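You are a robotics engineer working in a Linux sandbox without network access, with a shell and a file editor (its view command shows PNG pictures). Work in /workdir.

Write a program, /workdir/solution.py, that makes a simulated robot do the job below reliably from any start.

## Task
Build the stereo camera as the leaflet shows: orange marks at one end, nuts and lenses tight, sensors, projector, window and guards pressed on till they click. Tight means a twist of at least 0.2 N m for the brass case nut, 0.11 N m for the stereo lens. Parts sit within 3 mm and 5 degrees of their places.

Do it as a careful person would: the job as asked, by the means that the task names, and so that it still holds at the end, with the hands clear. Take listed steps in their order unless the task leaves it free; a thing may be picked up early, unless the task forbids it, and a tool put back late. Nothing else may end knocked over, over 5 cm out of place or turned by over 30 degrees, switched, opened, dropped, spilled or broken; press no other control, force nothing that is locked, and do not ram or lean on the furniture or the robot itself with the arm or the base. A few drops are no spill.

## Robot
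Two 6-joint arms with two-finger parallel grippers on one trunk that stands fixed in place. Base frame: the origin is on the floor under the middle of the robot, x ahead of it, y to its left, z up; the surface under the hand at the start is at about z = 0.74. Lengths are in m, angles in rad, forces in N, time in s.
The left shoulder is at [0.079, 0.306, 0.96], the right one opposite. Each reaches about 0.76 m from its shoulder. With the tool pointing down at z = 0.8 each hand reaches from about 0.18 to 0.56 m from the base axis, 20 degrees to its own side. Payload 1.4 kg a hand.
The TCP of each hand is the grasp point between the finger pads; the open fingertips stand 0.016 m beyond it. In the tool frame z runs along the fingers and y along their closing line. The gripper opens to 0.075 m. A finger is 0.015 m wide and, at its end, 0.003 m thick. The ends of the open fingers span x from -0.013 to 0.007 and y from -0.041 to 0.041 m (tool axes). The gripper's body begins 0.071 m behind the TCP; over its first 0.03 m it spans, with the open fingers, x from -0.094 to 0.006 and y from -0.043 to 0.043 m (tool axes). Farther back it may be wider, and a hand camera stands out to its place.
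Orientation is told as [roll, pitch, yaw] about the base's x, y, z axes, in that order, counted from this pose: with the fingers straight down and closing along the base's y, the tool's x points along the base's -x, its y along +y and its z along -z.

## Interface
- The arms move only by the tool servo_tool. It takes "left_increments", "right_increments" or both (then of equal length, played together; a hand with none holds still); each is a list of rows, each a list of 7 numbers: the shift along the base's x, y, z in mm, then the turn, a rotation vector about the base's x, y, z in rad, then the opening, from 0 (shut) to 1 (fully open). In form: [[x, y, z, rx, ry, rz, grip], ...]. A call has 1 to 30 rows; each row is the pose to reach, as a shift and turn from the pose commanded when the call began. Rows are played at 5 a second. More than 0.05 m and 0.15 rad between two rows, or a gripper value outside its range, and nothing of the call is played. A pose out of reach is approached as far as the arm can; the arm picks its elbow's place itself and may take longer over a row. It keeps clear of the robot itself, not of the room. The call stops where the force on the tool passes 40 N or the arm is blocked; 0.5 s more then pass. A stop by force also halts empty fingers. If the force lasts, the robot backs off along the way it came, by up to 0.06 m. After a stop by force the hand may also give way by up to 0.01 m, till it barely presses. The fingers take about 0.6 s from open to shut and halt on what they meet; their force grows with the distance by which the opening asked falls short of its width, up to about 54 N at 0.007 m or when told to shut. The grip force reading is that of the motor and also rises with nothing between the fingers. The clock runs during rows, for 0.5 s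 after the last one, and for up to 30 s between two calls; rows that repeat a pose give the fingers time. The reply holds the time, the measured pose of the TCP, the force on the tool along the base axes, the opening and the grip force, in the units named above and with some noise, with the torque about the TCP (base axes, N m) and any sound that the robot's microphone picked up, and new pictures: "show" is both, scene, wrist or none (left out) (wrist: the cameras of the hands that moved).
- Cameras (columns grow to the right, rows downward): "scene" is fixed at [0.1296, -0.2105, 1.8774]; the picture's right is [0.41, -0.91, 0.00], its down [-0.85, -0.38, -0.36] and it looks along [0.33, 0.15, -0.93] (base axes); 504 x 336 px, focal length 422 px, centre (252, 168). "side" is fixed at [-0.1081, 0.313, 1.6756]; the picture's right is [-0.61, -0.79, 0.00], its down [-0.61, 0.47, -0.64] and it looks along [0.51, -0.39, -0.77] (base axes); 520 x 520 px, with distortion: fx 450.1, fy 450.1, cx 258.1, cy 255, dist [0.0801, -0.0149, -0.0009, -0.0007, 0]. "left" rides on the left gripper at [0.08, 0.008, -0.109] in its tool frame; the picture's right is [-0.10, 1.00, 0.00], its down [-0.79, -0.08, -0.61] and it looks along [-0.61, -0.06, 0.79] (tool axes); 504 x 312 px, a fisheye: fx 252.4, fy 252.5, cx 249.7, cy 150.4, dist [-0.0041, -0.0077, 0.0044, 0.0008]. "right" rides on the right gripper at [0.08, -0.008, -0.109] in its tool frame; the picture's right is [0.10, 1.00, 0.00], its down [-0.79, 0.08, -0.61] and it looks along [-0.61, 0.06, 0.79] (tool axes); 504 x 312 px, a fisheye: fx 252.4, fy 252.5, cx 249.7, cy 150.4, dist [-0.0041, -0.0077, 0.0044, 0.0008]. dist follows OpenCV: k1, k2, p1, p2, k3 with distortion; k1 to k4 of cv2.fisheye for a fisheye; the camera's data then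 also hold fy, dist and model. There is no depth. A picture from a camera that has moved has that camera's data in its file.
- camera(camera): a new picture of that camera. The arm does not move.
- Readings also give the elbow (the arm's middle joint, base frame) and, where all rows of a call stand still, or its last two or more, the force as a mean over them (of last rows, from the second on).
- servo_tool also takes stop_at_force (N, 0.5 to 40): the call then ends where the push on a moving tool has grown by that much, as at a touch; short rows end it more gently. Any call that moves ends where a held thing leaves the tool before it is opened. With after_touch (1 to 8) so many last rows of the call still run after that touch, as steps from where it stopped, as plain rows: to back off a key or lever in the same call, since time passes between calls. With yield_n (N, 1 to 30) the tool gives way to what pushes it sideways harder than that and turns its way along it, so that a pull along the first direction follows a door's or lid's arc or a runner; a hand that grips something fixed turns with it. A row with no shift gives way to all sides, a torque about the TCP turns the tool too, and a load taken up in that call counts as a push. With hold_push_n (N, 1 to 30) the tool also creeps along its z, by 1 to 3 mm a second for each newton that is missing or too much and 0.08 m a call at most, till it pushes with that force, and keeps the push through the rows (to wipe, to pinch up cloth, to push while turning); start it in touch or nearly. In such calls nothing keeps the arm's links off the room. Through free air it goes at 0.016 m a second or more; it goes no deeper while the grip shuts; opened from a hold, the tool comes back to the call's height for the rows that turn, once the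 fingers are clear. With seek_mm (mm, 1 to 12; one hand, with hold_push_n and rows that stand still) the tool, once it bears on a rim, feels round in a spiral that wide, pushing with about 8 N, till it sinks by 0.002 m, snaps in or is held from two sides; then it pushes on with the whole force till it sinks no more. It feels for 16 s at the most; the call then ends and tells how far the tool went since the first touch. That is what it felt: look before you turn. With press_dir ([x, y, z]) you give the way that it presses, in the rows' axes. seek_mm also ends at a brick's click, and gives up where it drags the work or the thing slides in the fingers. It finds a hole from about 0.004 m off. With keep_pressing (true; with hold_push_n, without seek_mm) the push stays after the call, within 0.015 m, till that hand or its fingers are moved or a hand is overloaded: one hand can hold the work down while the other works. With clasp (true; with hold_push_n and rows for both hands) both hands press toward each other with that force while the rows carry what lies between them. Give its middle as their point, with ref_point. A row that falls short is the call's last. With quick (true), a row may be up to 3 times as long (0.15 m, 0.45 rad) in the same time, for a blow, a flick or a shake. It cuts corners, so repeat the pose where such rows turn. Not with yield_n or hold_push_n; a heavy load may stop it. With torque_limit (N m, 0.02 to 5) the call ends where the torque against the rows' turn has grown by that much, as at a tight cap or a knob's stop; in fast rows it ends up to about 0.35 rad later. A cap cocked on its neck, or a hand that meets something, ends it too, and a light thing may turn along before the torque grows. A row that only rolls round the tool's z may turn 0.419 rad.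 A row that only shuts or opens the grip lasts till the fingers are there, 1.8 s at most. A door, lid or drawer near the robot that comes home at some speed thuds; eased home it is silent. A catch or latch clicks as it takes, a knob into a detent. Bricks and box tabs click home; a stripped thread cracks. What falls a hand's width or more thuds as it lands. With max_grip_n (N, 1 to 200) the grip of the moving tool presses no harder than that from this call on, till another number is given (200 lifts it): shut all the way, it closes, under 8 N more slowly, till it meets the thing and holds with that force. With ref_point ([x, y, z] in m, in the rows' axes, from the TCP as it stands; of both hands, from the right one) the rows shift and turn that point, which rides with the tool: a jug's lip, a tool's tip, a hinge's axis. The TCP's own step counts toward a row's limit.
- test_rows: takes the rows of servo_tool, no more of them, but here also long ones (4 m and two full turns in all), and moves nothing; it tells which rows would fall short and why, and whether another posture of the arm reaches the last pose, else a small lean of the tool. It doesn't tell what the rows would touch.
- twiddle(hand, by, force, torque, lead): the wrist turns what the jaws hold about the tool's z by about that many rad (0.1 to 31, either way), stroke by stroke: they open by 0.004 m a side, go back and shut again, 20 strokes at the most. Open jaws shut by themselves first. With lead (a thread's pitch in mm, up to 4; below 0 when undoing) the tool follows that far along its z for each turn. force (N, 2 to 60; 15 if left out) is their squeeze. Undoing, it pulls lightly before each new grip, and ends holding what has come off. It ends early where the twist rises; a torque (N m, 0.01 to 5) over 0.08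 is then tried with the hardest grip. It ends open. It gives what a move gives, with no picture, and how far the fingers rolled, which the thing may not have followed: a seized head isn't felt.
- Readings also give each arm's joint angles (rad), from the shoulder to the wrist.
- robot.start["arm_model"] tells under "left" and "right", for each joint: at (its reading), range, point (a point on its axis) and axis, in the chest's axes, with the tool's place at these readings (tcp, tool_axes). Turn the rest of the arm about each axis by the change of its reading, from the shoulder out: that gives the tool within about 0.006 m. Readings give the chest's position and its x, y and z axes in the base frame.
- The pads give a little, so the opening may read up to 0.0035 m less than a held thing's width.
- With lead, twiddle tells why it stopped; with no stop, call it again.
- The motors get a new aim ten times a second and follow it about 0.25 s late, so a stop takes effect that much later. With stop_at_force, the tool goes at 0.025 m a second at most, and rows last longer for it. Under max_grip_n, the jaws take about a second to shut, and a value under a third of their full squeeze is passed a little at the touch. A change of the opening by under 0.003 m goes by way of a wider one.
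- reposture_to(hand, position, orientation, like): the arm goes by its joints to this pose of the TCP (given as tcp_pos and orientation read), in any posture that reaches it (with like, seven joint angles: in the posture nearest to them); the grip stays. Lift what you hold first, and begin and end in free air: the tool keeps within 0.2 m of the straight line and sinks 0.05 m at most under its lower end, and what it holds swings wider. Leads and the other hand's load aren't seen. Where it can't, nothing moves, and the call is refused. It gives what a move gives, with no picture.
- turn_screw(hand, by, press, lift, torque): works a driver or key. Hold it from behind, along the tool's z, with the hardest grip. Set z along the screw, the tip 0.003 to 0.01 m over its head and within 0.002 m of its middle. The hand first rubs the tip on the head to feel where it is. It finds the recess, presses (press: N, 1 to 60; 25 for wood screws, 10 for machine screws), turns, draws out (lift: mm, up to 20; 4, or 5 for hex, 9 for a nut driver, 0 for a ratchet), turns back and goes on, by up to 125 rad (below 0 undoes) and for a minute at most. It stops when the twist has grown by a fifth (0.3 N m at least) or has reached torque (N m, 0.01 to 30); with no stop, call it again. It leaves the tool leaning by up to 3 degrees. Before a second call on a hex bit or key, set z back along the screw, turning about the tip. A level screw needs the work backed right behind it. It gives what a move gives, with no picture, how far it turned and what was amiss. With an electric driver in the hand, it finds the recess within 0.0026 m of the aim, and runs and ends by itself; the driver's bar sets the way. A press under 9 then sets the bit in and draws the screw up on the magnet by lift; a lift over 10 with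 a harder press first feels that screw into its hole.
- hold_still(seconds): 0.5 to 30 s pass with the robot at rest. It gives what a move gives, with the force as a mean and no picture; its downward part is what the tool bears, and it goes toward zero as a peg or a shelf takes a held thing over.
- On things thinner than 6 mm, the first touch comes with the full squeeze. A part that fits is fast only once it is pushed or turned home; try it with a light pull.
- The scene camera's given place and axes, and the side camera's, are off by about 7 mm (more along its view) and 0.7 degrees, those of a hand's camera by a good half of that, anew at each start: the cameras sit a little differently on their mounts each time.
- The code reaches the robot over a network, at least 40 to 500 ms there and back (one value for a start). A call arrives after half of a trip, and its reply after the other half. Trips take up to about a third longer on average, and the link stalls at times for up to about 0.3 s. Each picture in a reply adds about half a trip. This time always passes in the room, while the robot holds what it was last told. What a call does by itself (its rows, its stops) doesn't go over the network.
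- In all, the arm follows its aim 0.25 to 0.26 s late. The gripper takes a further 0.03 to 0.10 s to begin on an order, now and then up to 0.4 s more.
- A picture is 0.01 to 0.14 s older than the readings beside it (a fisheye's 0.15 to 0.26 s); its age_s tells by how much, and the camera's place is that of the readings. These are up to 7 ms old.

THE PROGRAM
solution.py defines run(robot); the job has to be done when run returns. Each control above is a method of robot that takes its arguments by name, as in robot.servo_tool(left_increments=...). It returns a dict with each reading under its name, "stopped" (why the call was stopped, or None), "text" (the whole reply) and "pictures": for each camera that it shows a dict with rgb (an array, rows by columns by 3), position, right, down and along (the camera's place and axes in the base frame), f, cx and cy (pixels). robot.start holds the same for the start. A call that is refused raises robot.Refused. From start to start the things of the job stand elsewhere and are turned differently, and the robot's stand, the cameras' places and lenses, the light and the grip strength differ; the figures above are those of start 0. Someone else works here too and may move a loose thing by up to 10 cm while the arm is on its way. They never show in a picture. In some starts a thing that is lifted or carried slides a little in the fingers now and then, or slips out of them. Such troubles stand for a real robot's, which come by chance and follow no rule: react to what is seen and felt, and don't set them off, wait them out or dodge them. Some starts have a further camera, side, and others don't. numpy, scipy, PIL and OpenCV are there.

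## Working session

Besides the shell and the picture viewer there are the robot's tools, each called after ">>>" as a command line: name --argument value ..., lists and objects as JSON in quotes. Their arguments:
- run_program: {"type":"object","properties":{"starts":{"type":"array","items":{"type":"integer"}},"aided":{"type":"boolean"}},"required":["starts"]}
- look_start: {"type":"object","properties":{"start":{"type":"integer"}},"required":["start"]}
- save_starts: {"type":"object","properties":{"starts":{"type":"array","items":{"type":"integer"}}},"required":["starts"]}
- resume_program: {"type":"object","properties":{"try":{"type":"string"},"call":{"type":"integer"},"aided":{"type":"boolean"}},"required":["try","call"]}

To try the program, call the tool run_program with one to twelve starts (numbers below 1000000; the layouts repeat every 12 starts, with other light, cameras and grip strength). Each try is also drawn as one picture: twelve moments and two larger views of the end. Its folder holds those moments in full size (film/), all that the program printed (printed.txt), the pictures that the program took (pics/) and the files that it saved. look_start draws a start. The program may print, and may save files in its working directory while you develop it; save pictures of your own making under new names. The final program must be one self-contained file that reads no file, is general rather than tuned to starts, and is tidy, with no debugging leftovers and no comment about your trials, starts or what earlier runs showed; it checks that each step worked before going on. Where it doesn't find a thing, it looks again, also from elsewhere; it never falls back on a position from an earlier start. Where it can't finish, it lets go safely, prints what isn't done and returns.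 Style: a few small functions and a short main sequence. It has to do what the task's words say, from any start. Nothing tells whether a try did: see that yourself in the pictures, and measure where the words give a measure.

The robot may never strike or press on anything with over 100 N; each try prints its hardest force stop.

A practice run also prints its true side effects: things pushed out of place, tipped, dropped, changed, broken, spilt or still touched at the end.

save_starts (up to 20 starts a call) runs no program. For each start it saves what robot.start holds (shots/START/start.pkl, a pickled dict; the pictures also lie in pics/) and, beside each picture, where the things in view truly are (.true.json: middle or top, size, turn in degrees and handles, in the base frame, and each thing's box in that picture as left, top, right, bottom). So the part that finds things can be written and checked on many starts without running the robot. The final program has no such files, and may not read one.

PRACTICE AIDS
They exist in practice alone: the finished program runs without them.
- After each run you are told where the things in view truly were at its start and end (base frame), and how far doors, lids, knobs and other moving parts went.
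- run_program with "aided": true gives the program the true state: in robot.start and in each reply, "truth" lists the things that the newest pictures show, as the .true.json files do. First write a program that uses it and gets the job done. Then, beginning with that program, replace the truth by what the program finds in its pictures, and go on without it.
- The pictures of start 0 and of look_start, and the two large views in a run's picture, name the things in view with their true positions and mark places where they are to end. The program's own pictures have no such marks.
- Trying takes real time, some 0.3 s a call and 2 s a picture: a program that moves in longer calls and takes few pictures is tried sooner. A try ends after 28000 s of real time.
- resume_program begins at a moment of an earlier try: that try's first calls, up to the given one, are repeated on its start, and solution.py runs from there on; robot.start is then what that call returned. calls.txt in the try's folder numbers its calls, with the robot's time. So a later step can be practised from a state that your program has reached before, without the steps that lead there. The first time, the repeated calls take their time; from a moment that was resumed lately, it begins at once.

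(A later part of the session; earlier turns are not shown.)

>>> run_program --starts '[72,73,74,75,76,77,78,79,80,81,82,83]' --aided true

```text
start 72: the program ran to its end; ended at 1193 s after 405 calls; force stops 0; side effects: none; picture: runs/021_start72/film.png
truly, at the start (base frame, m): main circuit board middle [0.634, 0.242, 0.749], turned -1.0 degrees; white spacer middle [0.34, -0.154, 0.75], turned 134.0 degrees; white spacer middle [0.417, 0.153, 0.75], turned -113.0 degrees; camera shell middle [0.618, -0.437, 0.759], turned 75.0 degrees; image sensor middle [0.411, 0.037, 0.748], turned 41.0 degrees; image sensor middle [0.554, 0.083, 0.748], turned -38.0 degrees; pattern projector middle [0.341, 0.195, 0.75], turned 105.0 degrees; projector window middle [0.402, -0.128, 0.748], turned 25.0 degrees; brass case nut middle [0.341, 0.033, 0.747], turned 69.0 degrees; stereo lens middle [0.367, -0.316, 0.76], turned -112.0 degrees; lens guard middle [0.475, -0.303, 0.764], turned 128.0 degrees; brass case nut middle [0.463, 0.311, 0.747], turned -45.0 degrees; stereo lens middle [0.341, -0.409, 0.76], turned -41.0 degrees; lens guard middle [0.461, -0.445, 0.764], turned 92.0 degrees; camera back plate middle [0.475, -0.12, 0.773], turned -90.0 degrees
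truly, at the end (base frame, m): main circuit board middle [0.49, -0.211, 0.766], turned 154.0 degrees; white spacer middle [0.34, -0.154, 0.75], turned 134.0 degrees; white spacer middle [0.417, 0.153, 0.75], turned -113.0 degrees; camera shell middle [0.618, -0.437, 0.759], turned 75.0 degrees; image sensor middle [0.546, -0.238, 0.759], turned -112.0 degrees; image sensor middle [0.435, -0.185, 0.775], turned 152.0 degrees; pattern projector middle [0.64, -0.125, 0.755], turned 11.0 degrees; projector window middle [0.402, -0.128, 0.748], turned 25.0 degrees; brass case nut middle [0.341, 0.033, 0.747], turned 69.0 degrees; stereo lens middle [0.367, -0.316, 0.76], turned -112.0 degrees; lens guard middle [0.475, -0.303, 0.764], turned 128.0 degrees; brass case nut middle [0.463, 0.311, 0.747], turned -45.0 degrees; stereo lens middle [0.341, -0.409, 0.76], turned -41.0 degrees; lens guard middle [0.461, -0.445, 0.764], turned 92.0 degrees; camera back plate middle [0.475, -0.121, 0.773], turned -90.0 degrees
Stopped, as the projector is out of reach. Not fitted: projector, spacer, spacer, shell, nut, nut, lens, lens, window, guard, guard.
found@120s all boa:l > boa:r-+h sen:r+c sen:r+c pro:r------- <#257 the projector doesn't go onto its seat> > pro:r-+c #313!None/pop? <#317 the projector doesn't sit on its seat> <#349 no projector is to be seen> #378!None/thud <#381 no projector is to be seen> <#403 the projector is out of reach> <#404 the projector is out of reach> | 1193s, wall 1629, cpu 241

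start 73: the program ran to its end; ended at 1502 s after 702 calls; force stops 0; side effects: none; picture: runs/021_start73/film.png
truly, at the start (base frame, m): main circuit board middle [0.639, 0.336, 0.749], turned -90.0 degrees; white spacer middle [0.412, 0.359, 0.75], turned -33.0 degrees; white spacer middle [0.566, 0.374, 0.75], turned 35.0 degrees; camera shell middle [0.665, -0.266, 0.759], turned 174.0 degrees; image sensor middle [0.403, 0.229, 0.748], turned -143.0 degrees; image sensor middle [0.409, 0.42, 0.748], turned -122.0 degrees; pattern projector middle [0.515, 0.467, 0.75], turned -67.0 degrees; projector window middle [0.377, -0.128, 0.748], turned -16.0 degrees; brass case nut middle [0.458, 0.337, 0.747], turned -83.0 degrees; stereo lens middle [0.389, -0.204, 0.76], turned 120.0 degrees; lens guard middle [0.513, -0.18, 0.764], turned 81.0 degrees; brass case nut middle [0.342, 0.459, 0.747], turned -96.0 degrees; stereo lens middle [0.352, -0.378, 0.76], turned 114.0 degrees; lens guard middle [0.465, -0.35, 0.764], turned -87.0 degrees; camera back plate middle [0.525, 0.08, 0.773], turned -90.0 degrees
truly, at the end (base frame, m): main circuit board middle [0.525, 0.08, 0.766], turned -90.0 degrees; white spacer middle [0.525, 0.196, 0.769], turned -56.0 degrees; white spacer middle [0.525, -0.036, 0.769], turned -18.0 degrees; camera shell middle [0.525, 0.08, 0.773], turned -90.0 degrees; image sensor middle [0.526, 0.018, 0.767], turned -180.0 degrees; pattern projector middle [0.525, 0.08, 0.768], turned -177.0 degrees; projector window middle [0.526, 0.08, 0.788], turned 4.0 degrees; brass case nut middle [0.525, 0.195, 0.791], turned -122.0 degrees; stereo lens middle [0.525, 0.142, 0.807], turned 161.0 degrees;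 lens guard middle [0.525, 0.142, 0.808], turned 103.0 degrees; brass case nut middle [0.525, -0.037, 0.791], turned 172.0 degrees; stereo lens middle [0.526, 0.018, 0.807], turned 162.0 degrees; lens guard middle [0.526, 0.018, 0.808], turned -42.0 degrees
found@92s all boa:l-+h sen:l+c sen:l+c pro:l+c spa:l+h spa:l+h she:r+h nut:l+h T38.2 T0.1 nut:l+h T38.3 T0.1 len:l+h T18.9 T0.0 len:r-----+h T23.0 T0.1 win:l+ #630!None/popc gua:r++c gua:r++c | 1502s, wall 1967, cpu 82

start 74: the program ran to its end; ended at 1549 s after 687 calls; force stops 0; side effects: none; picture: runs/021_start74/film.png
truly, at the start (base frame, m): main circuit board middle [0.53, 0.014, 0.749], turned -88.0 degrees; white spacer middle [0.492, -0.148, 0.75], turned 49.0 degrees; white spacer middle [0.323, -0.032, 0.75], turned 9.0 degrees; camera shell middle [0.516, -0.408, 0.759], turned 63.0 degrees; image sensor middle [0.299, 0.037, 0.748], turned -78.0 degrees; image sensor middle [0.366, 0.131, 0.748], turned -13.0 degrees; pattern projector middle [0.37, 0.278, 0.75], turned 87.0 degrees; projector window middle [0.356, -0.359, 0.748], turned -89.0 degrees; brass case nut middle [0.217, 0.027, 0.747], turned 3.0 degrees; stereo lens middle [0.264, -0.452, 0.76], turned 134.0 degrees; lens guard middle [0.369, -0.433, 0.764], turned -58.0 degrees; brass case nut middle [0.219, 0.089, 0.747], turned 2.0 degrees; stereo lens middle [0.292, -0.548, 0.76], turned 68.0 degrees; lens guard middle [0.359, -0.539, 0.764], turned 82.0 degrees; camera back plate middle [0.425, -0.12, 0.773], turned -90.0 degrees
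truly, at the end (base frame, m): main circuit board middle [0.425, -0.121, 0.766], turned -90.0 degrees; white spacer middle [0.425, -0.005, 0.769], turned 91.0 degrees; white spacer middle [0.425, -0.236, 0.769], turned -16.0 degrees; camera shell middle [0.424, -0.12, 0.773], turned -90.0 degrees; image sensor middle [0.425, -0.059, 0.767], turned -92.0 degrees; image sensor middle [0.425, -0.183, 0.767], turned -92.0 degrees; pattern projector middle [0.425, -0.121, 0.768], turned 90.0 degrees; projector window middle [0.424, -0.12, 0.788], turned -59.0 degrees; brass case nut middle [0.424, -0.236, 0.791], turned -86.0 degrees; stereo lens middle [0.424, -0.058, 0.807], turned -139.0 degrees; lens guard middle [0.424, -0.058, 0.808], turned 14.0 degrees; brass case nut middle [0.425, -0.004, 0.791], turned 9.0 degrees; stereo lens middle [0.424, -0.182, 0.807], turned 118.0 degrees; lens guard middle [0.424, -0.182, 0.808], turned 133.0 degrees; camera back plate middle [0.425, -0.12, 0.773], turned -90.0 degrees
found@157s all <#37 the board is no longer where it lay> boa:l+h sen:r+c sen:r+c pro:r+c spa:r+h spa:r+x+h? <#197 the spacer doesn't sit on its seat> spa:r+h she:r-+h nut:l+h T38.2 T0.1 nut:r---+h T38.0 T0.2 len:r+h T18.9 T0.0 len:r+h T18.9 T0.0 win:r+c gua:r++c gua:r++c | 1549s, wall 1979, cpu 102

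start 75: the program ran to its end; ended at 2236 s after 815 calls; force stops 0; side effects: none; picture: runs/021_start75/film.png
truly, at the start (base frame, m): main circuit board middle [0.574, 0.387, 0.749], turned 156.0 degrees; white spacer middle [0.532, 0.075, 0.75], turned 84.0 degrees; white spacer middle [0.416, -0.107, 0.75], turned 35.0 degrees; camera shell middle [0.647, -0.18, 0.759], turned 92.0 degrees; image sensor middle [0.393, 0.136, 0.748], turned 74.0 degrees; image sensor middle [0.306, 0.177, 0.748], turned 127.0 degrees; pattern projector middle [0.358, 0.288, 0.75], turned 127.0 degrees; projector window middle [0.29, -0.189, 0.748], turned -59.0 degrees; brass case nut middle [0.265, 0.233, 0.747], turned 116.0 degrees; stereo lens middle [0.413, -0.208, 0.76], turned -176.0 degrees; lens guard middle [0.473, -0.314, 0.764], turned -140.0 degrees; brass case nut middle [0.407, 0.343, 0.747], turned -173.0 degrees; stereo lens middle [0.401, -0.509, 0.76], turned -95.0 degrees; lens guard middle [0.31, -0.409, 0.764], turned 45.0 degrees; camera back plate middle [0.475, -0.02, 0.773], turned -90.0 degrees
truly, at the end (base frame, m): main circuit board middle [0.423, -0.021, 0.765], turned -117.0 degrees; white spacer middle [0.476, 0.082, 0.772], turned 27.0 degrees; camera shell middle [0.423, -0.021, 0.772], turned -117.0 degrees; image sensor middle [0.452, 0.034, 0.768], turned 60.0 degrees; image sensor middle [0.395, -0.076, 0.764], turned 65.0 degrees; pattern projector middle [0.423, -0.021, 0.768], turned 63.0 degrees; projector window middle [0.29, -0.189, 0.748], turned -59.0 degrees; brass case nut middle [0.369, -0.124, 0.787], turned 13.0 degrees; stereo lens middle [0.468, -0.045, 0.761], turned 27.0 degrees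; lens guard middle [0.473, -0.314, 0.764], turned -140.0 degrees; brass case nut middle [0.475, 0.082, 0.794], turned 83.0 degrees; stereo lens middle [0.507, 0.016, 0.766], turned -61.0 degrees; lens guard middle [0.31, -0.409, 0.764], turned 45.0 degrees; camera back plate middle [0.423, -0.021, 0.772], turned -117.0 degrees
Stopped, as no lens is to be seen. Not fitted: lens, lens, window, guard, guard.
found@126s all boa:l > boa:l+h sen:l+c sen:r+c pro:l--+c spa:l+h spa:r+h she:r > she:r+h nut:l+h T38.1 T0.2 nut:r+h T38.1 T0.1 len:r------- <#530 the lens doesn't go onto its seat> > len:l------- <#611 the lens doesn't go onto its seat> > <#619 the lens is no longer where it lay> len:r-----+h? <#696 the lens doesn't sit on its seat> <#706 the lens is no longer where it lay> <#715 the lens is no longer where it lay> len:l+h? <#751 the lens doesn't sit on its seat> <#782 no lens is to be seen> <#814 no lens is to be seen> | 2236s, wall 2575, cpu 287

start 76: the program ran to its end; ended at 913 s after 459 calls; force stops 0; side effects: none; picture: runs/021_start76/film.png
truly, at the start (base frame, m): main circuit board middle [0.695, 0.331, 0.749], turned 85.0 degrees; white spacer middle [0.368, 0.073, 0.75], turned -157.0 degrees; white spacer middle [0.536, 0.309, 0.75], turned 9.0 degrees; camera shell middle [0.462, -0.411, 0.759], turned -7.0 degrees; image sensor middle [0.447, 0.316, 0.748], turned 16.0 degrees; image sensor middle [0.485, 0.369, 0.748], turned -175.0 degrees; pattern projector middle [0.416, 0.45, 0.75], turned 175.0 degrees; projector window middle [0.379, -0.065, 0.748], turned 27.0 degrees; brass case nut middle [0.384, 0.279, 0.747], turned -17.0 degrees; stereo lens middle [0.351, -0.184, 0.76], turned 136.0 degrees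; lens guard middle [0.547, -0.16, 0.764], turned -29.0 degrees; brass case nut middle [0.333, 0.297, 0.747], turned -94.0 degrees; stereo lens middle [0.328, -0.249, 0.76], turned -134.0 degrees; lens guard middle [0.454, -0.161, 0.764], turned 148.0 degrees; camera back plate middle [0.525, 0.03, 0.773], turned -90.0 degrees
truly, at the end (base frame, m): main circuit board middle [0.512, 0.029, 0.769], turned -96.0 degrees; white spacer middle [0.441, -0.09, 0.75], turned -93.0 degrees; white spacer middle [0.524, 0.144, 0.769], turned -17.0 degrees; camera shell middle [0.462, -0.411, 0.759], turned -7.0 degrees; image sensor middle [0.505, -0.033, 0.772], turned -7.0 degrees; image sensor middle [0.518, 0.09, 0.769], turned 174.0 degrees; pattern projector middle [0.512, 0.029, 0.772], turned 83.0 degrees; projector window middle [0.379, -0.065, 0.748], turned 27.0 degrees; brass case nut middle [0.384, 0.279, 0.747], turned -17.0 degrees; stereo lens middle [0.351, -0.184, 0.76], turned 136.0 degrees; lens guard middle [0.547, -0.16, 0.764], turned -29.0 degrees; brass case nut middle [0.333, 0.297, 0.747], turned -94.0 degrees; stereo lens middle [0.328, -0.249, 0.76], turned -134.0 degrees; lens guard middle [0.454, -0.161, 0.764], turned 148.0 degrees
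Stopped, as the spacer doesn't go onto its seat. Not fitted: spacer, shell, nut, nut, lens, lens, window, guard, guard.
found@88s all boa:l > boa:l+h sen:l+c sen:l+c pro:l-+c spa:l-+h spa:r+x+x <#211 the spacer doesn't go onto its seat> > spa:r+x+x <#254 the spacer doesn't go onto its seat> > spa:l--+x+x <#323 the spacer doesn't go onto its seat> > spa:r+x+x <#366 the spacer doesn't go onto its seat> > spa:r+x+x <#403 the spacer doesn't go onto its seat> > spa:l+x+x <#451 the spacer doesn't go onto its seat> > | 913s, wall 1203, cpu 99

start 77: the program ran to its end; ended at 1652 s after 656 calls; force stops 0; side effects: none; picture: runs/021_start77/film.png
truly, at the start (base frame, m): main circuit board middle [0.652, 0.217, 0.749], turned 97.0 degrees; white spacer middle [0.461, -0.006, 0.75], turned 87.0 degrees; white spacer middle [0.452, -0.047, 0.75], turned -50.0 degrees; camera shell middle [0.631, -0.223, 0.759], turned 105.0 degrees; image sensor middle [0.418, 0.327, 0.748], turned 128.0 degrees; image sensor middle [0.379, 0.217, 0.748], turned 165.0 degrees; pattern projector middle [0.548, 0.415, 0.75], turned -28.0 degrees; projector window middle [0.37, -0.152, 0.748], turned -153.0 degrees; brass case nut middle [0.456, 0.224, 0.747], turned -141.0 degrees; stereo lens middle [0.401, -0.229, 0.76], turned -113.0 degrees; lens guard middle [0.468, -0.229, 0.764], turned -98.0 degrees; brass case nut middle [0.406, 0.374, 0.747], turned -180.0 degrees; stereo lens middle [0.359, -0.284, 0.76], turned -62.0 degrees; lens guard middle [0.457, -0.315, 0.764], turned -106.0 degrees; camera back plate middle [0.525, 0.03, 0.773], turned -90.0 degrees
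truly, at the end (base frame, m): main circuit board middle [0.525, 0.029, 0.766], turned -90.0 degrees; camera shell middle [0.524, 0.03, 0.773], turned -90.0 degrees; image sensor middle [0.524, -0.033, 0.767], turned 91.0 degrees; image sensor middle [0.525, 0.091, 0.767], turned 177.0 degrees; pattern projector middle [0.525, 0.029, 0.768], turned -91.0 degrees; projector window middle [0.524, 0.03, 0.788], turned -133.0 degrees; brass case nut middle [0.525, 0.145, 0.791], turned -174.0 degrees; stereo lens middle [0.524, 0.092, 0.807], turned -106.0 degrees; lens guard middle [0.524, -0.032, 0.808], turned -78.0 degrees; brass case nut middle [0.524, -0.087, 0.791], turned 93.0 degrees; stereo lens middle [0.524, -0.032, 0.807], turned -34.0 degrees; lens guard middle [0.524, 0.092, 0.808], turned -59.0 degrees
found@88s all boa:l > boa:l+h sen:l+c sen:l+c pro:l-+c spa:l+h spa:r+h she:r > she:r+h nut:l+h T38.0 T0.1 nut:l+h T38.3 T0.4 len:r+h T19.6 T0.0 len:r+h T18.8 T0.1 win:l+ #596!None/popc gua:r++c gua:r++c | 1652s, wall 2067, cpu 92

start 78: the program ran to its end; ended at 1545 s after 626 calls; force stops 0; side effects: none; picture: runs/021_start78/film.png
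truly, at the start (base frame, m): main circuit board middle [0.609, 0.273, 0.749], turned -91.0 degrees; white spacer middle [0.433, 0.07, 0.75], turned -177.0 degrees; white spacer middle [0.461, 0.233, 0.75], turned 150.0 degrees; camera shell middle [0.57, -0.307, 0.759], turned 89.0 degrees; image sensor middle [0.457, 0.184, 0.748], turned -108.0 degrees; image sensor middle [0.476, 0.388, 0.748], turned -155.0 degrees; pattern projector middle [0.51, 0.457, 0.75], turned 84.0 degrees; projector window middle [0.373, -0.139, 0.748], turned -110.0 degrees; brass case nut middle [0.468, 0.121, 0.747], turned 92.0 degrees; stereo lens middle [0.394, -0.383, 0.76], turned 174.0 degrees; lens guard middle [0.423, -0.288, 0.764], turned -117.0 degrees; brass case nut middle [0.326, 0.282, 0.747], turned -26.0 degrees; stereo lens middle [0.339, -0.366, 0.76], turned 137.0 degrees; lens guard middle [0.467, -0.39, 0.764], turned -82.0 degrees; camera back plate middle [0.525, -0.02, 0.773], turned -90.0 degrees
truly, at the end (base frame, m): main circuit board middle [0.525, -0.02, 0.766], turned -90.0 degrees; white spacer middle [0.526, 0.095, 0.769], turned -166.0 degrees; camera shell middle [0.525, -0.021, 0.773], turned -90.0 degrees; image sensor middle [0.525, -0.082, 0.767], turned -180.0 degrees; pattern projector middle [0.525, -0.02, 0.768], turned 1.0 degrees; projector window middle [0.525, -0.021, 0.788], turned -109.0 degrees; brass case nut middle [0.525, 0.095, 0.791], turned 64.0 degrees; stereo lens middle [0.525, 0.041, 0.807], turned -130.0 degrees; lens guard middle [0.525, -0.083, 0.808], turned -94.0 degrees; brass case nut middle [0.525, -0.137, 0.791], turned -99.0 degrees; stereo lens middle [0.525, -0.083, 0.807], turned 178.0 degrees; lens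 guard middle [0.525, 0.041, 0.808], turned -24.0 degrees
found@92s all <#22 the board is no longer where it lay> boa:l+h sen:l+c sen:l+c pro:l+c spa:l+h spa:l+h she:r+h nut:l+h T38.0 T0.1 nut:r+h T38.1 T0.1 len:r+h T19.3 T0.1 len:r--+h T18.9 T0.1 win:r+c gua:r++c gua:r++c | 1544s, wall 1879, cpu 83

start 79: the program ran to its end; ended at 1543 s after 638 calls; force stops 15, the hardest at 40 N; side effects: none; picture: runs/021_start79/film.png
truly, at the start (base frame, m): main circuit board middle [0.691, 0.04, 0.749], turned -104.0 degrees; white spacer middle [0.385, 0.367, 0.75], turned -57.0 degrees; white spacer middle [0.425, 0.143, 0.75], turned 144.0 degrees; camera shell middle [0.712, -0.324, 0.759], turned -82.0 degrees; image sensor middle [0.544, 0.205, 0.748], turned -127.0 degrees; image sensor middle [0.554, 0.34, 0.748], turned -131.0 degrees; pattern projector middle [0.504, 0.286, 0.75], turned 74.0 degrees; projector window middle [0.379, -0.06, 0.748], turned -11.0 degrees; brass case nut middle [0.413, 0.308, 0.747], turned -98.0 degrees; stereo lens middle [0.491, -0.204, 0.76], turned -171.0 degrees; lens guard middle [0.593, -0.261, 0.764], turned 129.0 degrees; brass case nut middle [0.535, 0.482, 0.747], turned 10.0 degrees; stereo lens middle [0.418, -0.227, 0.76], turned -24.0 degrees; lens guard middle [0.473, -0.321, 0.764], turned -97.0 degrees; camera back plate middle [0.575, 0.03, 0.773], turned -90.0 degrees
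truly, at the end (base frame, m): main circuit board middle [0.595, 0.027, 0.769], turned -81.0 degrees; white spacer middle [0.614, -0.088, 0.775], turned -92.0 degrees; white spacer middle [0.576, 0.141, 0.77], turned 159.0 degrees; camera shell middle [0.595, 0.026, 0.776], turned -81.0 degrees; image sensor middle [0.605, -0.034, 0.772], turned -80.0 degrees; image sensor middle [0.585, 0.088, 0.769], turned -171.0 degrees; pattern projector middle [0.595, 0.027, 0.772], turned 8.0 degrees; projector window middle [0.379, -0.06, 0.748], turned -11.0 degrees; brass case nut middle [0.576, 0.142, 0.792], turned -134.0 degrees; stereo lens middle [0.585, 0.088, 0.809], turned -136.0 degrees; lens guard middle [0.593, -0.261, 0.764], turned 129.0 degrees; brass case nut middle [0.613, -0.087, 0.797], turned -66.0 degrees; stereo lens middle [0.605, -0.034, 0.812], turned 8.0 degrees; lens guard middle [0.473, -0.321, 0.764], turned -97.0 degrees
Stopped, as the fingers don't get round the lens. Not fitted: lens, window, guard, guard.
found@134s all boa:l+h sen:l+c sen:l+c pro:l+c spa:l+h spa:l+h she:r > she:r+h nut:l+h T38.1 T0.1 nut:l+h <#365 the fingers didn't hold the nut> T22.3 T0.0 len:r+h T18.8 T0.0 len:r+h T20.3 #587!stopped in row 3 (right hand):/None #588!stopped in row 4 (right hand):/None #589!stopped in row 3 (right hand):/None #590!stopped in row 2 (right hand):/None #591!stopped in row 4 (right hand):/None #593!stopped in row 7 (right hand):/None #594!stopped in row 4 (right hand):/None #595!stopped in row 5 (right hand):/None <#595 the fingers don't get round the lens> #596!stopped in row 4 (right hand):/None #599!stopped in row 1 (right hand):/None #600!stopped in row 3 (right hand):/None #601!stopped in row 3 (right hand):/None #602!stopped in row 3 (right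 hand):/None #603!stopped in row 3 (right hand):/None <#605 the fingers don't get round the lens> #606!stopped in row 4 (right hand):/None #607!stopped in row 4 (right hand):/None <#614 the fingers didn't hold the lens> <#625 the fingers didn't hold the lens> <#632 the fingers didn't hold the lens> <#637 the fingers don't get round the lens> | 1543s, wall 2063, cpu 104

start 80: the program ran to its end; ended at 1280 s after 631 calls; force stops 0; side effects: none; picture: runs/021_start80/film.png
truly, at the start (base frame, m): main circuit board middle [0.575, 0.051, 0.749], turned 83.0 degrees; white spacer middle [0.638, -0.064, 0.75], turned 101.0 degrees; white spacer middle [0.356, -0.027, 0.75], turned 99.0 degrees; camera shell middle [0.53, -0.454, 0.759], turned 180.0 degrees; image sensor middle [0.466, 0.099, 0.748], turned 138.0 degrees; image sensor middle [0.353, 0.122, 0.748], turned 55.0 degrees; pattern projector middle [0.554, 0.348, 0.75], turned -131.0 degrees; projector window middle [0.382, -0.194, 0.748], turned -17.0 degrees; brass case nut middle [0.413, 0.093, 0.747], turned 78.0 degrees; stereo lens middle [0.357, -0.372, 0.76], turned -158.0 degrees; lens guard middle [0.618, -0.382, 0.764], turned 6.0 degrees; brass case nut middle [0.377, 0.306, 0.747], turned -87.0 degrees; stereo lens middle [0.327, -0.498, 0.76], turned 43.0 degrees; lens guard middle [0.479, -0.529, 0.764], turned -124.0 degrees; camera back plate middle [0.475, -0.12, 0.773], turned -90.0 degrees
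truly, at the end (base frame, m): main circuit board middle [0.474, -0.117, 0.769], turned -90.0 degrees; white spacer middle [0.543, -0.219, 0.75], turned 59.0 degrees; white spacer middle [0.474, 0.0, 0.775], turned 112.0 degrees; camera shell middle [0.53, -0.454, 0.759], turned 180.0 degrees; image sensor middle [0.474, -0.179, 0.769], turned 92.0 degrees; image sensor middle [0.474, -0.055, 0.771], turned -1.0 degrees; pattern projector middle [0.474, -0.117, 0.772], turned -88.0 degrees; projector window middle [0.382, -0.194, 0.748], turned -17.0 degrees; brass case nut middle [0.413, 0.093, 0.747], turned 78.0 degrees; stereo lens middle [0.357, -0.372, 0.76], turned -158.0 degrees; lens guard middle [0.618, -0.382, 0.764], turned 6.0 degrees; brass case nut middle [0.377, 0.306, 0.747], turned -87.0 degrees; stereo lens middle [0.327, -0.498, 0.76], turned 43.0 degrees; lens guard middle [0.479, -0.529, 0.764], turned -124.0 degrees; camera back plate middle [0.474, -0.116, 0.776], turned -90.0 degrees
Stopped, as the spacer doesn't go onto its seat. Not fitted: spacer, shell, nut, nut, lens, lens, window, guard, guard.
found@161s all boa:l > boa:r+h sen:r+c sen:r+c pro:l > pro:r+c spa:l+x----+x <#219 the spacer doesn't go onto its seat> > spa:r--+h spa:r------- <#338 the spacer doesn't go onto its seat> > spa:r----+h? <#401 the spacer doesn't sit on its seat> spa:r----+h? <#466 the spacer doesn't sit on its seat> spa:r----+h? <#521 the spacer doesn't sit on its seat> spa:r----+h? <#570 the spacer doesn't sit on its seat> spa:r--+x-+x <#624 the spacer doesn't go onto its seat> > | 1280s, wall 1638, cpu 126

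start 81: the program ran to its end; ended at 1737 s after 717 calls; force stops 0; side effects: none; picture: runs/021_start81/film.png
truly, at the start (base frame, m): main circuit board middle [0.529, 0.176, 0.749], turned -92.0 degrees; white spacer middle [0.551, -0.16, 0.75], turned 139.0 degrees; white spacer middle [0.718, 0.231, 0.75], turned 1.0 degrees; camera shell middle [0.596, -0.375, 0.759], turned -104.0 degrees; image sensor middle [0.32, -0.021, 0.748], turned -87.0 degrees; image sensor middle [0.389, 0.2, 0.748], turned 63.0 degrees; pattern projector middle [0.35, 0.296, 0.75], turned 40.0 degrees; projector window middle [0.364, -0.283, 0.748], turned -118.0 degrees; brass case nut middle [0.301, 0.223, 0.747], turned 110.0 degrees; stereo lens middle [0.409, -0.335, 0.76], turned -11.0 degrees; lens guard middle [0.472, -0.297, 0.764], turned 127.0 degrees; brass case nut middle [0.34, 0.138, 0.747], turned -137.0 degrees; stereo lens middle [0.288, -0.543, 0.76], turned 29.0 degrees; lens guard middle [0.358, -0.472, 0.764], turned -84.0 degrees; camera back plate middle [0.475, -0.12, 0.773], turned -90.0 degrees
truly, at the end (base frame, m): main circuit board middle [0.475, -0.12, 0.766], turned -90.0 degrees; white spacer middle [0.475, -0.005, 0.769], turned 149.0 degrees; white spacer middle [0.475, -0.237, 0.769], turned -42.0 degrees; camera shell middle [0.474, -0.121, 0.773], turned -90.0 degrees; image sensor middle [0.475, -0.058, 0.767], turned -92.0 degrees; image sensor middle [0.475, -0.182, 0.767], turned 2.0 degrees; pattern projector middle [0.475, -0.12, 0.768], turned 89.0 degrees; projector window middle [0.474, -0.121, 0.788], turned -103.0 degrees; brass case nut middle [0.475, -0.236, 0.791], turned 39.0 degrees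; stereo lens middle [0.475, -0.059, 0.807], turned 33.0 degrees; lens guard middle [0.475, -0.059, 0.808], turned 92.0 degrees; brass case nut middle [0.476, -0.004, 0.791], turned -176.0 degrees; stereo lens middle [0.474, -0.183, 0.807], turned 90.0 degrees; lens guard middle [0.474, -0.183, 0.808], turned -44.0 degrees; camera back plate middle [0.475, -0.12, 0.773], turned -90.0 degrees
found@153s all boa:l+h sen:r+c sen:r+c pro:l > pro:r---+c spa:r+h spa:l+h she:r > she:r+h nut:l+h T38.1 T0.1 nut:r+h T38.2 T0.1 len:r+h T19.2 T0.0 len:r+h T18.9 T0.0 win:r+c gua:r++c gua:r++c | 1737s, wall 2033, cpu 105

start 82: the program ran to its end; ended at 1512 s after 658 calls; force stops 0; side effects: none; picture: runs/021_start82/film.png
truly, at the start (base frame, m): main circuit board middle [0.642, 0.101, 0.749], turned 87.0 degrees; white spacer middle [0.35, -0.154, 0.75], turned -154.0 degrees; white spacer middle [0.365, 0.101, 0.75], turned -142.0 degrees; camera shell middle [0.582, -0.367, 0.759], turned -97.0 degrees; image sensor middle [0.457, 0.141, 0.748], turned 155.0 degrees; image sensor middle [0.415, 0.305, 0.748], turned -74.0 degrees; pattern projector middle [0.551, 0.436, 0.75], turned 101.0 degrees; projector window middle [0.361, -0.354, 0.748], turned -80.0 degrees; brass case nut middle [0.273, 0.159, 0.747], turned -142.0 degrees; stereo lens middle [0.336, -0.28, 0.76], turned -7.0 degrees; lens guard middle [0.437, -0.257, 0.764], turned -135.0 degrees; brass case nut middle [0.348, 0.39, 0.747], turned -30.0 degrees; stereo lens middle [0.271, -0.456, 0.76], turned 121.0 degrees; lens guard middle [0.392, -0.44, 0.764], turned 73.0 degrees; camera back plate middle [0.475, -0.07, 0.773], turned -90.0 degrees
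truly, at the end (base frame, m): main circuit board middle [0.474, -0.07, 0.766], turned -90.0 degrees; white spacer middle [0.474, -0.187, 0.769], turned -171.0 degrees; white spacer middle [0.475, 0.045, 0.769], turned -144.0 degrees; camera shell middle [0.474, -0.071, 0.773], turned -90.0 degrees; image sensor middle [0.474, -0.008, 0.767], turned -180.0 degrees; image sensor middle [0.474, -0.132, 0.767], turned -178.0 degrees; pattern projector middle [0.474, -0.07, 0.768], turned -1.0 degrees; projector window middle [0.474, -0.071, 0.788], turned -44.0 degrees; brass case nut middle [0.474, -0.187, 0.791], turned 146.0 degrees; stereo lens middle [0.474, -0.009, 0.807], turned 31.0 degrees; lens guard middle [0.474, -0.133, 0.808], turned -112.0 degrees; brass case nut middle [0.475, 0.045, 0.791], turned -118.0 degrees; stereo lens middle [0.474, -0.133, 0.807], turned 152.0 degrees; lens guard middle [0.474, -0.009, 0.808], turned 137.0 degrees; camera back plate middle [0.475, -0.071, 0.773], turned -90.0 degrees
found@114s all boa:l > boa:l+h sen:l+c sen:l+c pro:l+c spa:l+h spa:r+h she:r > she:r+h nut:l+h T38.1 T0.1 nut:r+h T38.7 T0.1 len:r+h T18.9 T0.1 <#505 the fingers don't get round the lens> len:r+h T18.6 T0.1 win:r+c gua:r++c gua:r++c | 1512s, wall 1885, cpu 95

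start 83: the program ran to its end; ended at 1663 s after 659 calls; force stops 0; side effects: none; picture: runs/021_start83/film.png
truly, at the start (base frame, m): main circuit board middle [0.702, 0.372, 0.749], turned -148.0 degrees; white spacer middle [0.595, 0.042, 0.75], turned -149.0 degrees; white spacer middle [0.47, 0.086, 0.75], turned 19.0 degrees; camera shell middle [0.696, -0.298, 0.759], turned 93.0 degrees; image sensor middle [0.43, 0.114, 0.748], turned -83.0 degrees; image sensor middle [0.538, 0.28, 0.748], turned 52.0 degrees; pattern projector middle [0.466, 0.363, 0.75], turned 19.0 degrees; projector window middle [0.452, -0.225, 0.748], turned -65.0 degrees; brass case nut middle [0.364, 0.195, 0.747], turned 55.0 degrees; stereo lens middle [0.384, -0.288, 0.76], turned -70.0 degrees; lens guard middle [0.59, -0.144, 0.764], turned 7.0 degrees; brass case nut middle [0.357, 0.398, 0.747], turned 44.0 degrees; stereo lens middle [0.452, -0.284, 0.76], turned 30.0 degrees; lens guard middle [0.535, -0.35, 0.764], turned 41.0 degrees; camera back plate middle [0.525, 0.03, 0.773], turned -90.0 degrees
truly, at the end (base frame, m): main circuit board middle [0.524, 0.03, 0.766], turned -90.0 degrees; white spacer middle [0.524, -0.086, 0.769], turned -179.0 degrees; white spacer middle [0.524, 0.146, 0.769], turned 2.0 degrees; camera shell middle [0.525, 0.029, 0.773], turned -90.0 degrees; image sensor middle [0.524, -0.032, 0.767], turned -91.0 degrees; image sensor middle [0.524, 0.092, 0.767], turned 90.0 degrees; pattern projector middle [0.524, 0.03, 0.768], turned 0.0 degrees; projector window middle [0.525, 0.029, 0.788], turned -48.0 degrees; brass case nut middle [0.525, 0.146, 0.791], turned 33.0 degrees; stereo lens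 middle [0.525, -0.033, 0.807], turned -35.0 degrees; lens guard middle [0.525, 0.091, 0.808], turned 27.0 degrees; brass case nut middle [0.524, -0.086, 0.791], turned -44.0 degrees; stereo lens middle [0.525, 0.091, 0.807], turned 76.0 degrees; lens guard middle [0.525, -0.033, 0.808], turned 78.0 degrees
found@92s all boa:l > boa:l+h sen:l+c sen:r+c pro:l-+c #153!None/pop spa:l+h spa:l+h she:r > she:r+h nut:l+h T38.1 T0.1 nut:l+h T38.1 T0.1 len:r+h T19.1 T0.1 len:r+h T19.0 T0.1 win:r+c gua:r++c gua:r++c | 1662s, wall 2076, cpu 91
```

```bash
cd /workdir; ls; wc -l dev/src/*.py; ls runs | tail -20
```

```text
dev
pics
runs
shots
solution.py
start0
view
  167 dev/src/a_geometry.py
  150 dev/src/b_shapes.py
  185 dev/src/c_vision.py
  220 dev/src/d_belief.py
  151 dev/src/e_arm.py
  129 dev/src/e_find.py
  179 dev/src/f_plan.py
  206 dev/src/g_cell.py
  398 dev/src/h_job.py
 1785 total
018_start66
018_start67
018_start68
018_start69
018_start70
018_start71
019_start60
020_start68
021_start72
021_start73
021_start74
021_start75
021_start76
021_start77
021_start78
021_start79
021_start80
021_start81
021_start82
021_start83
```

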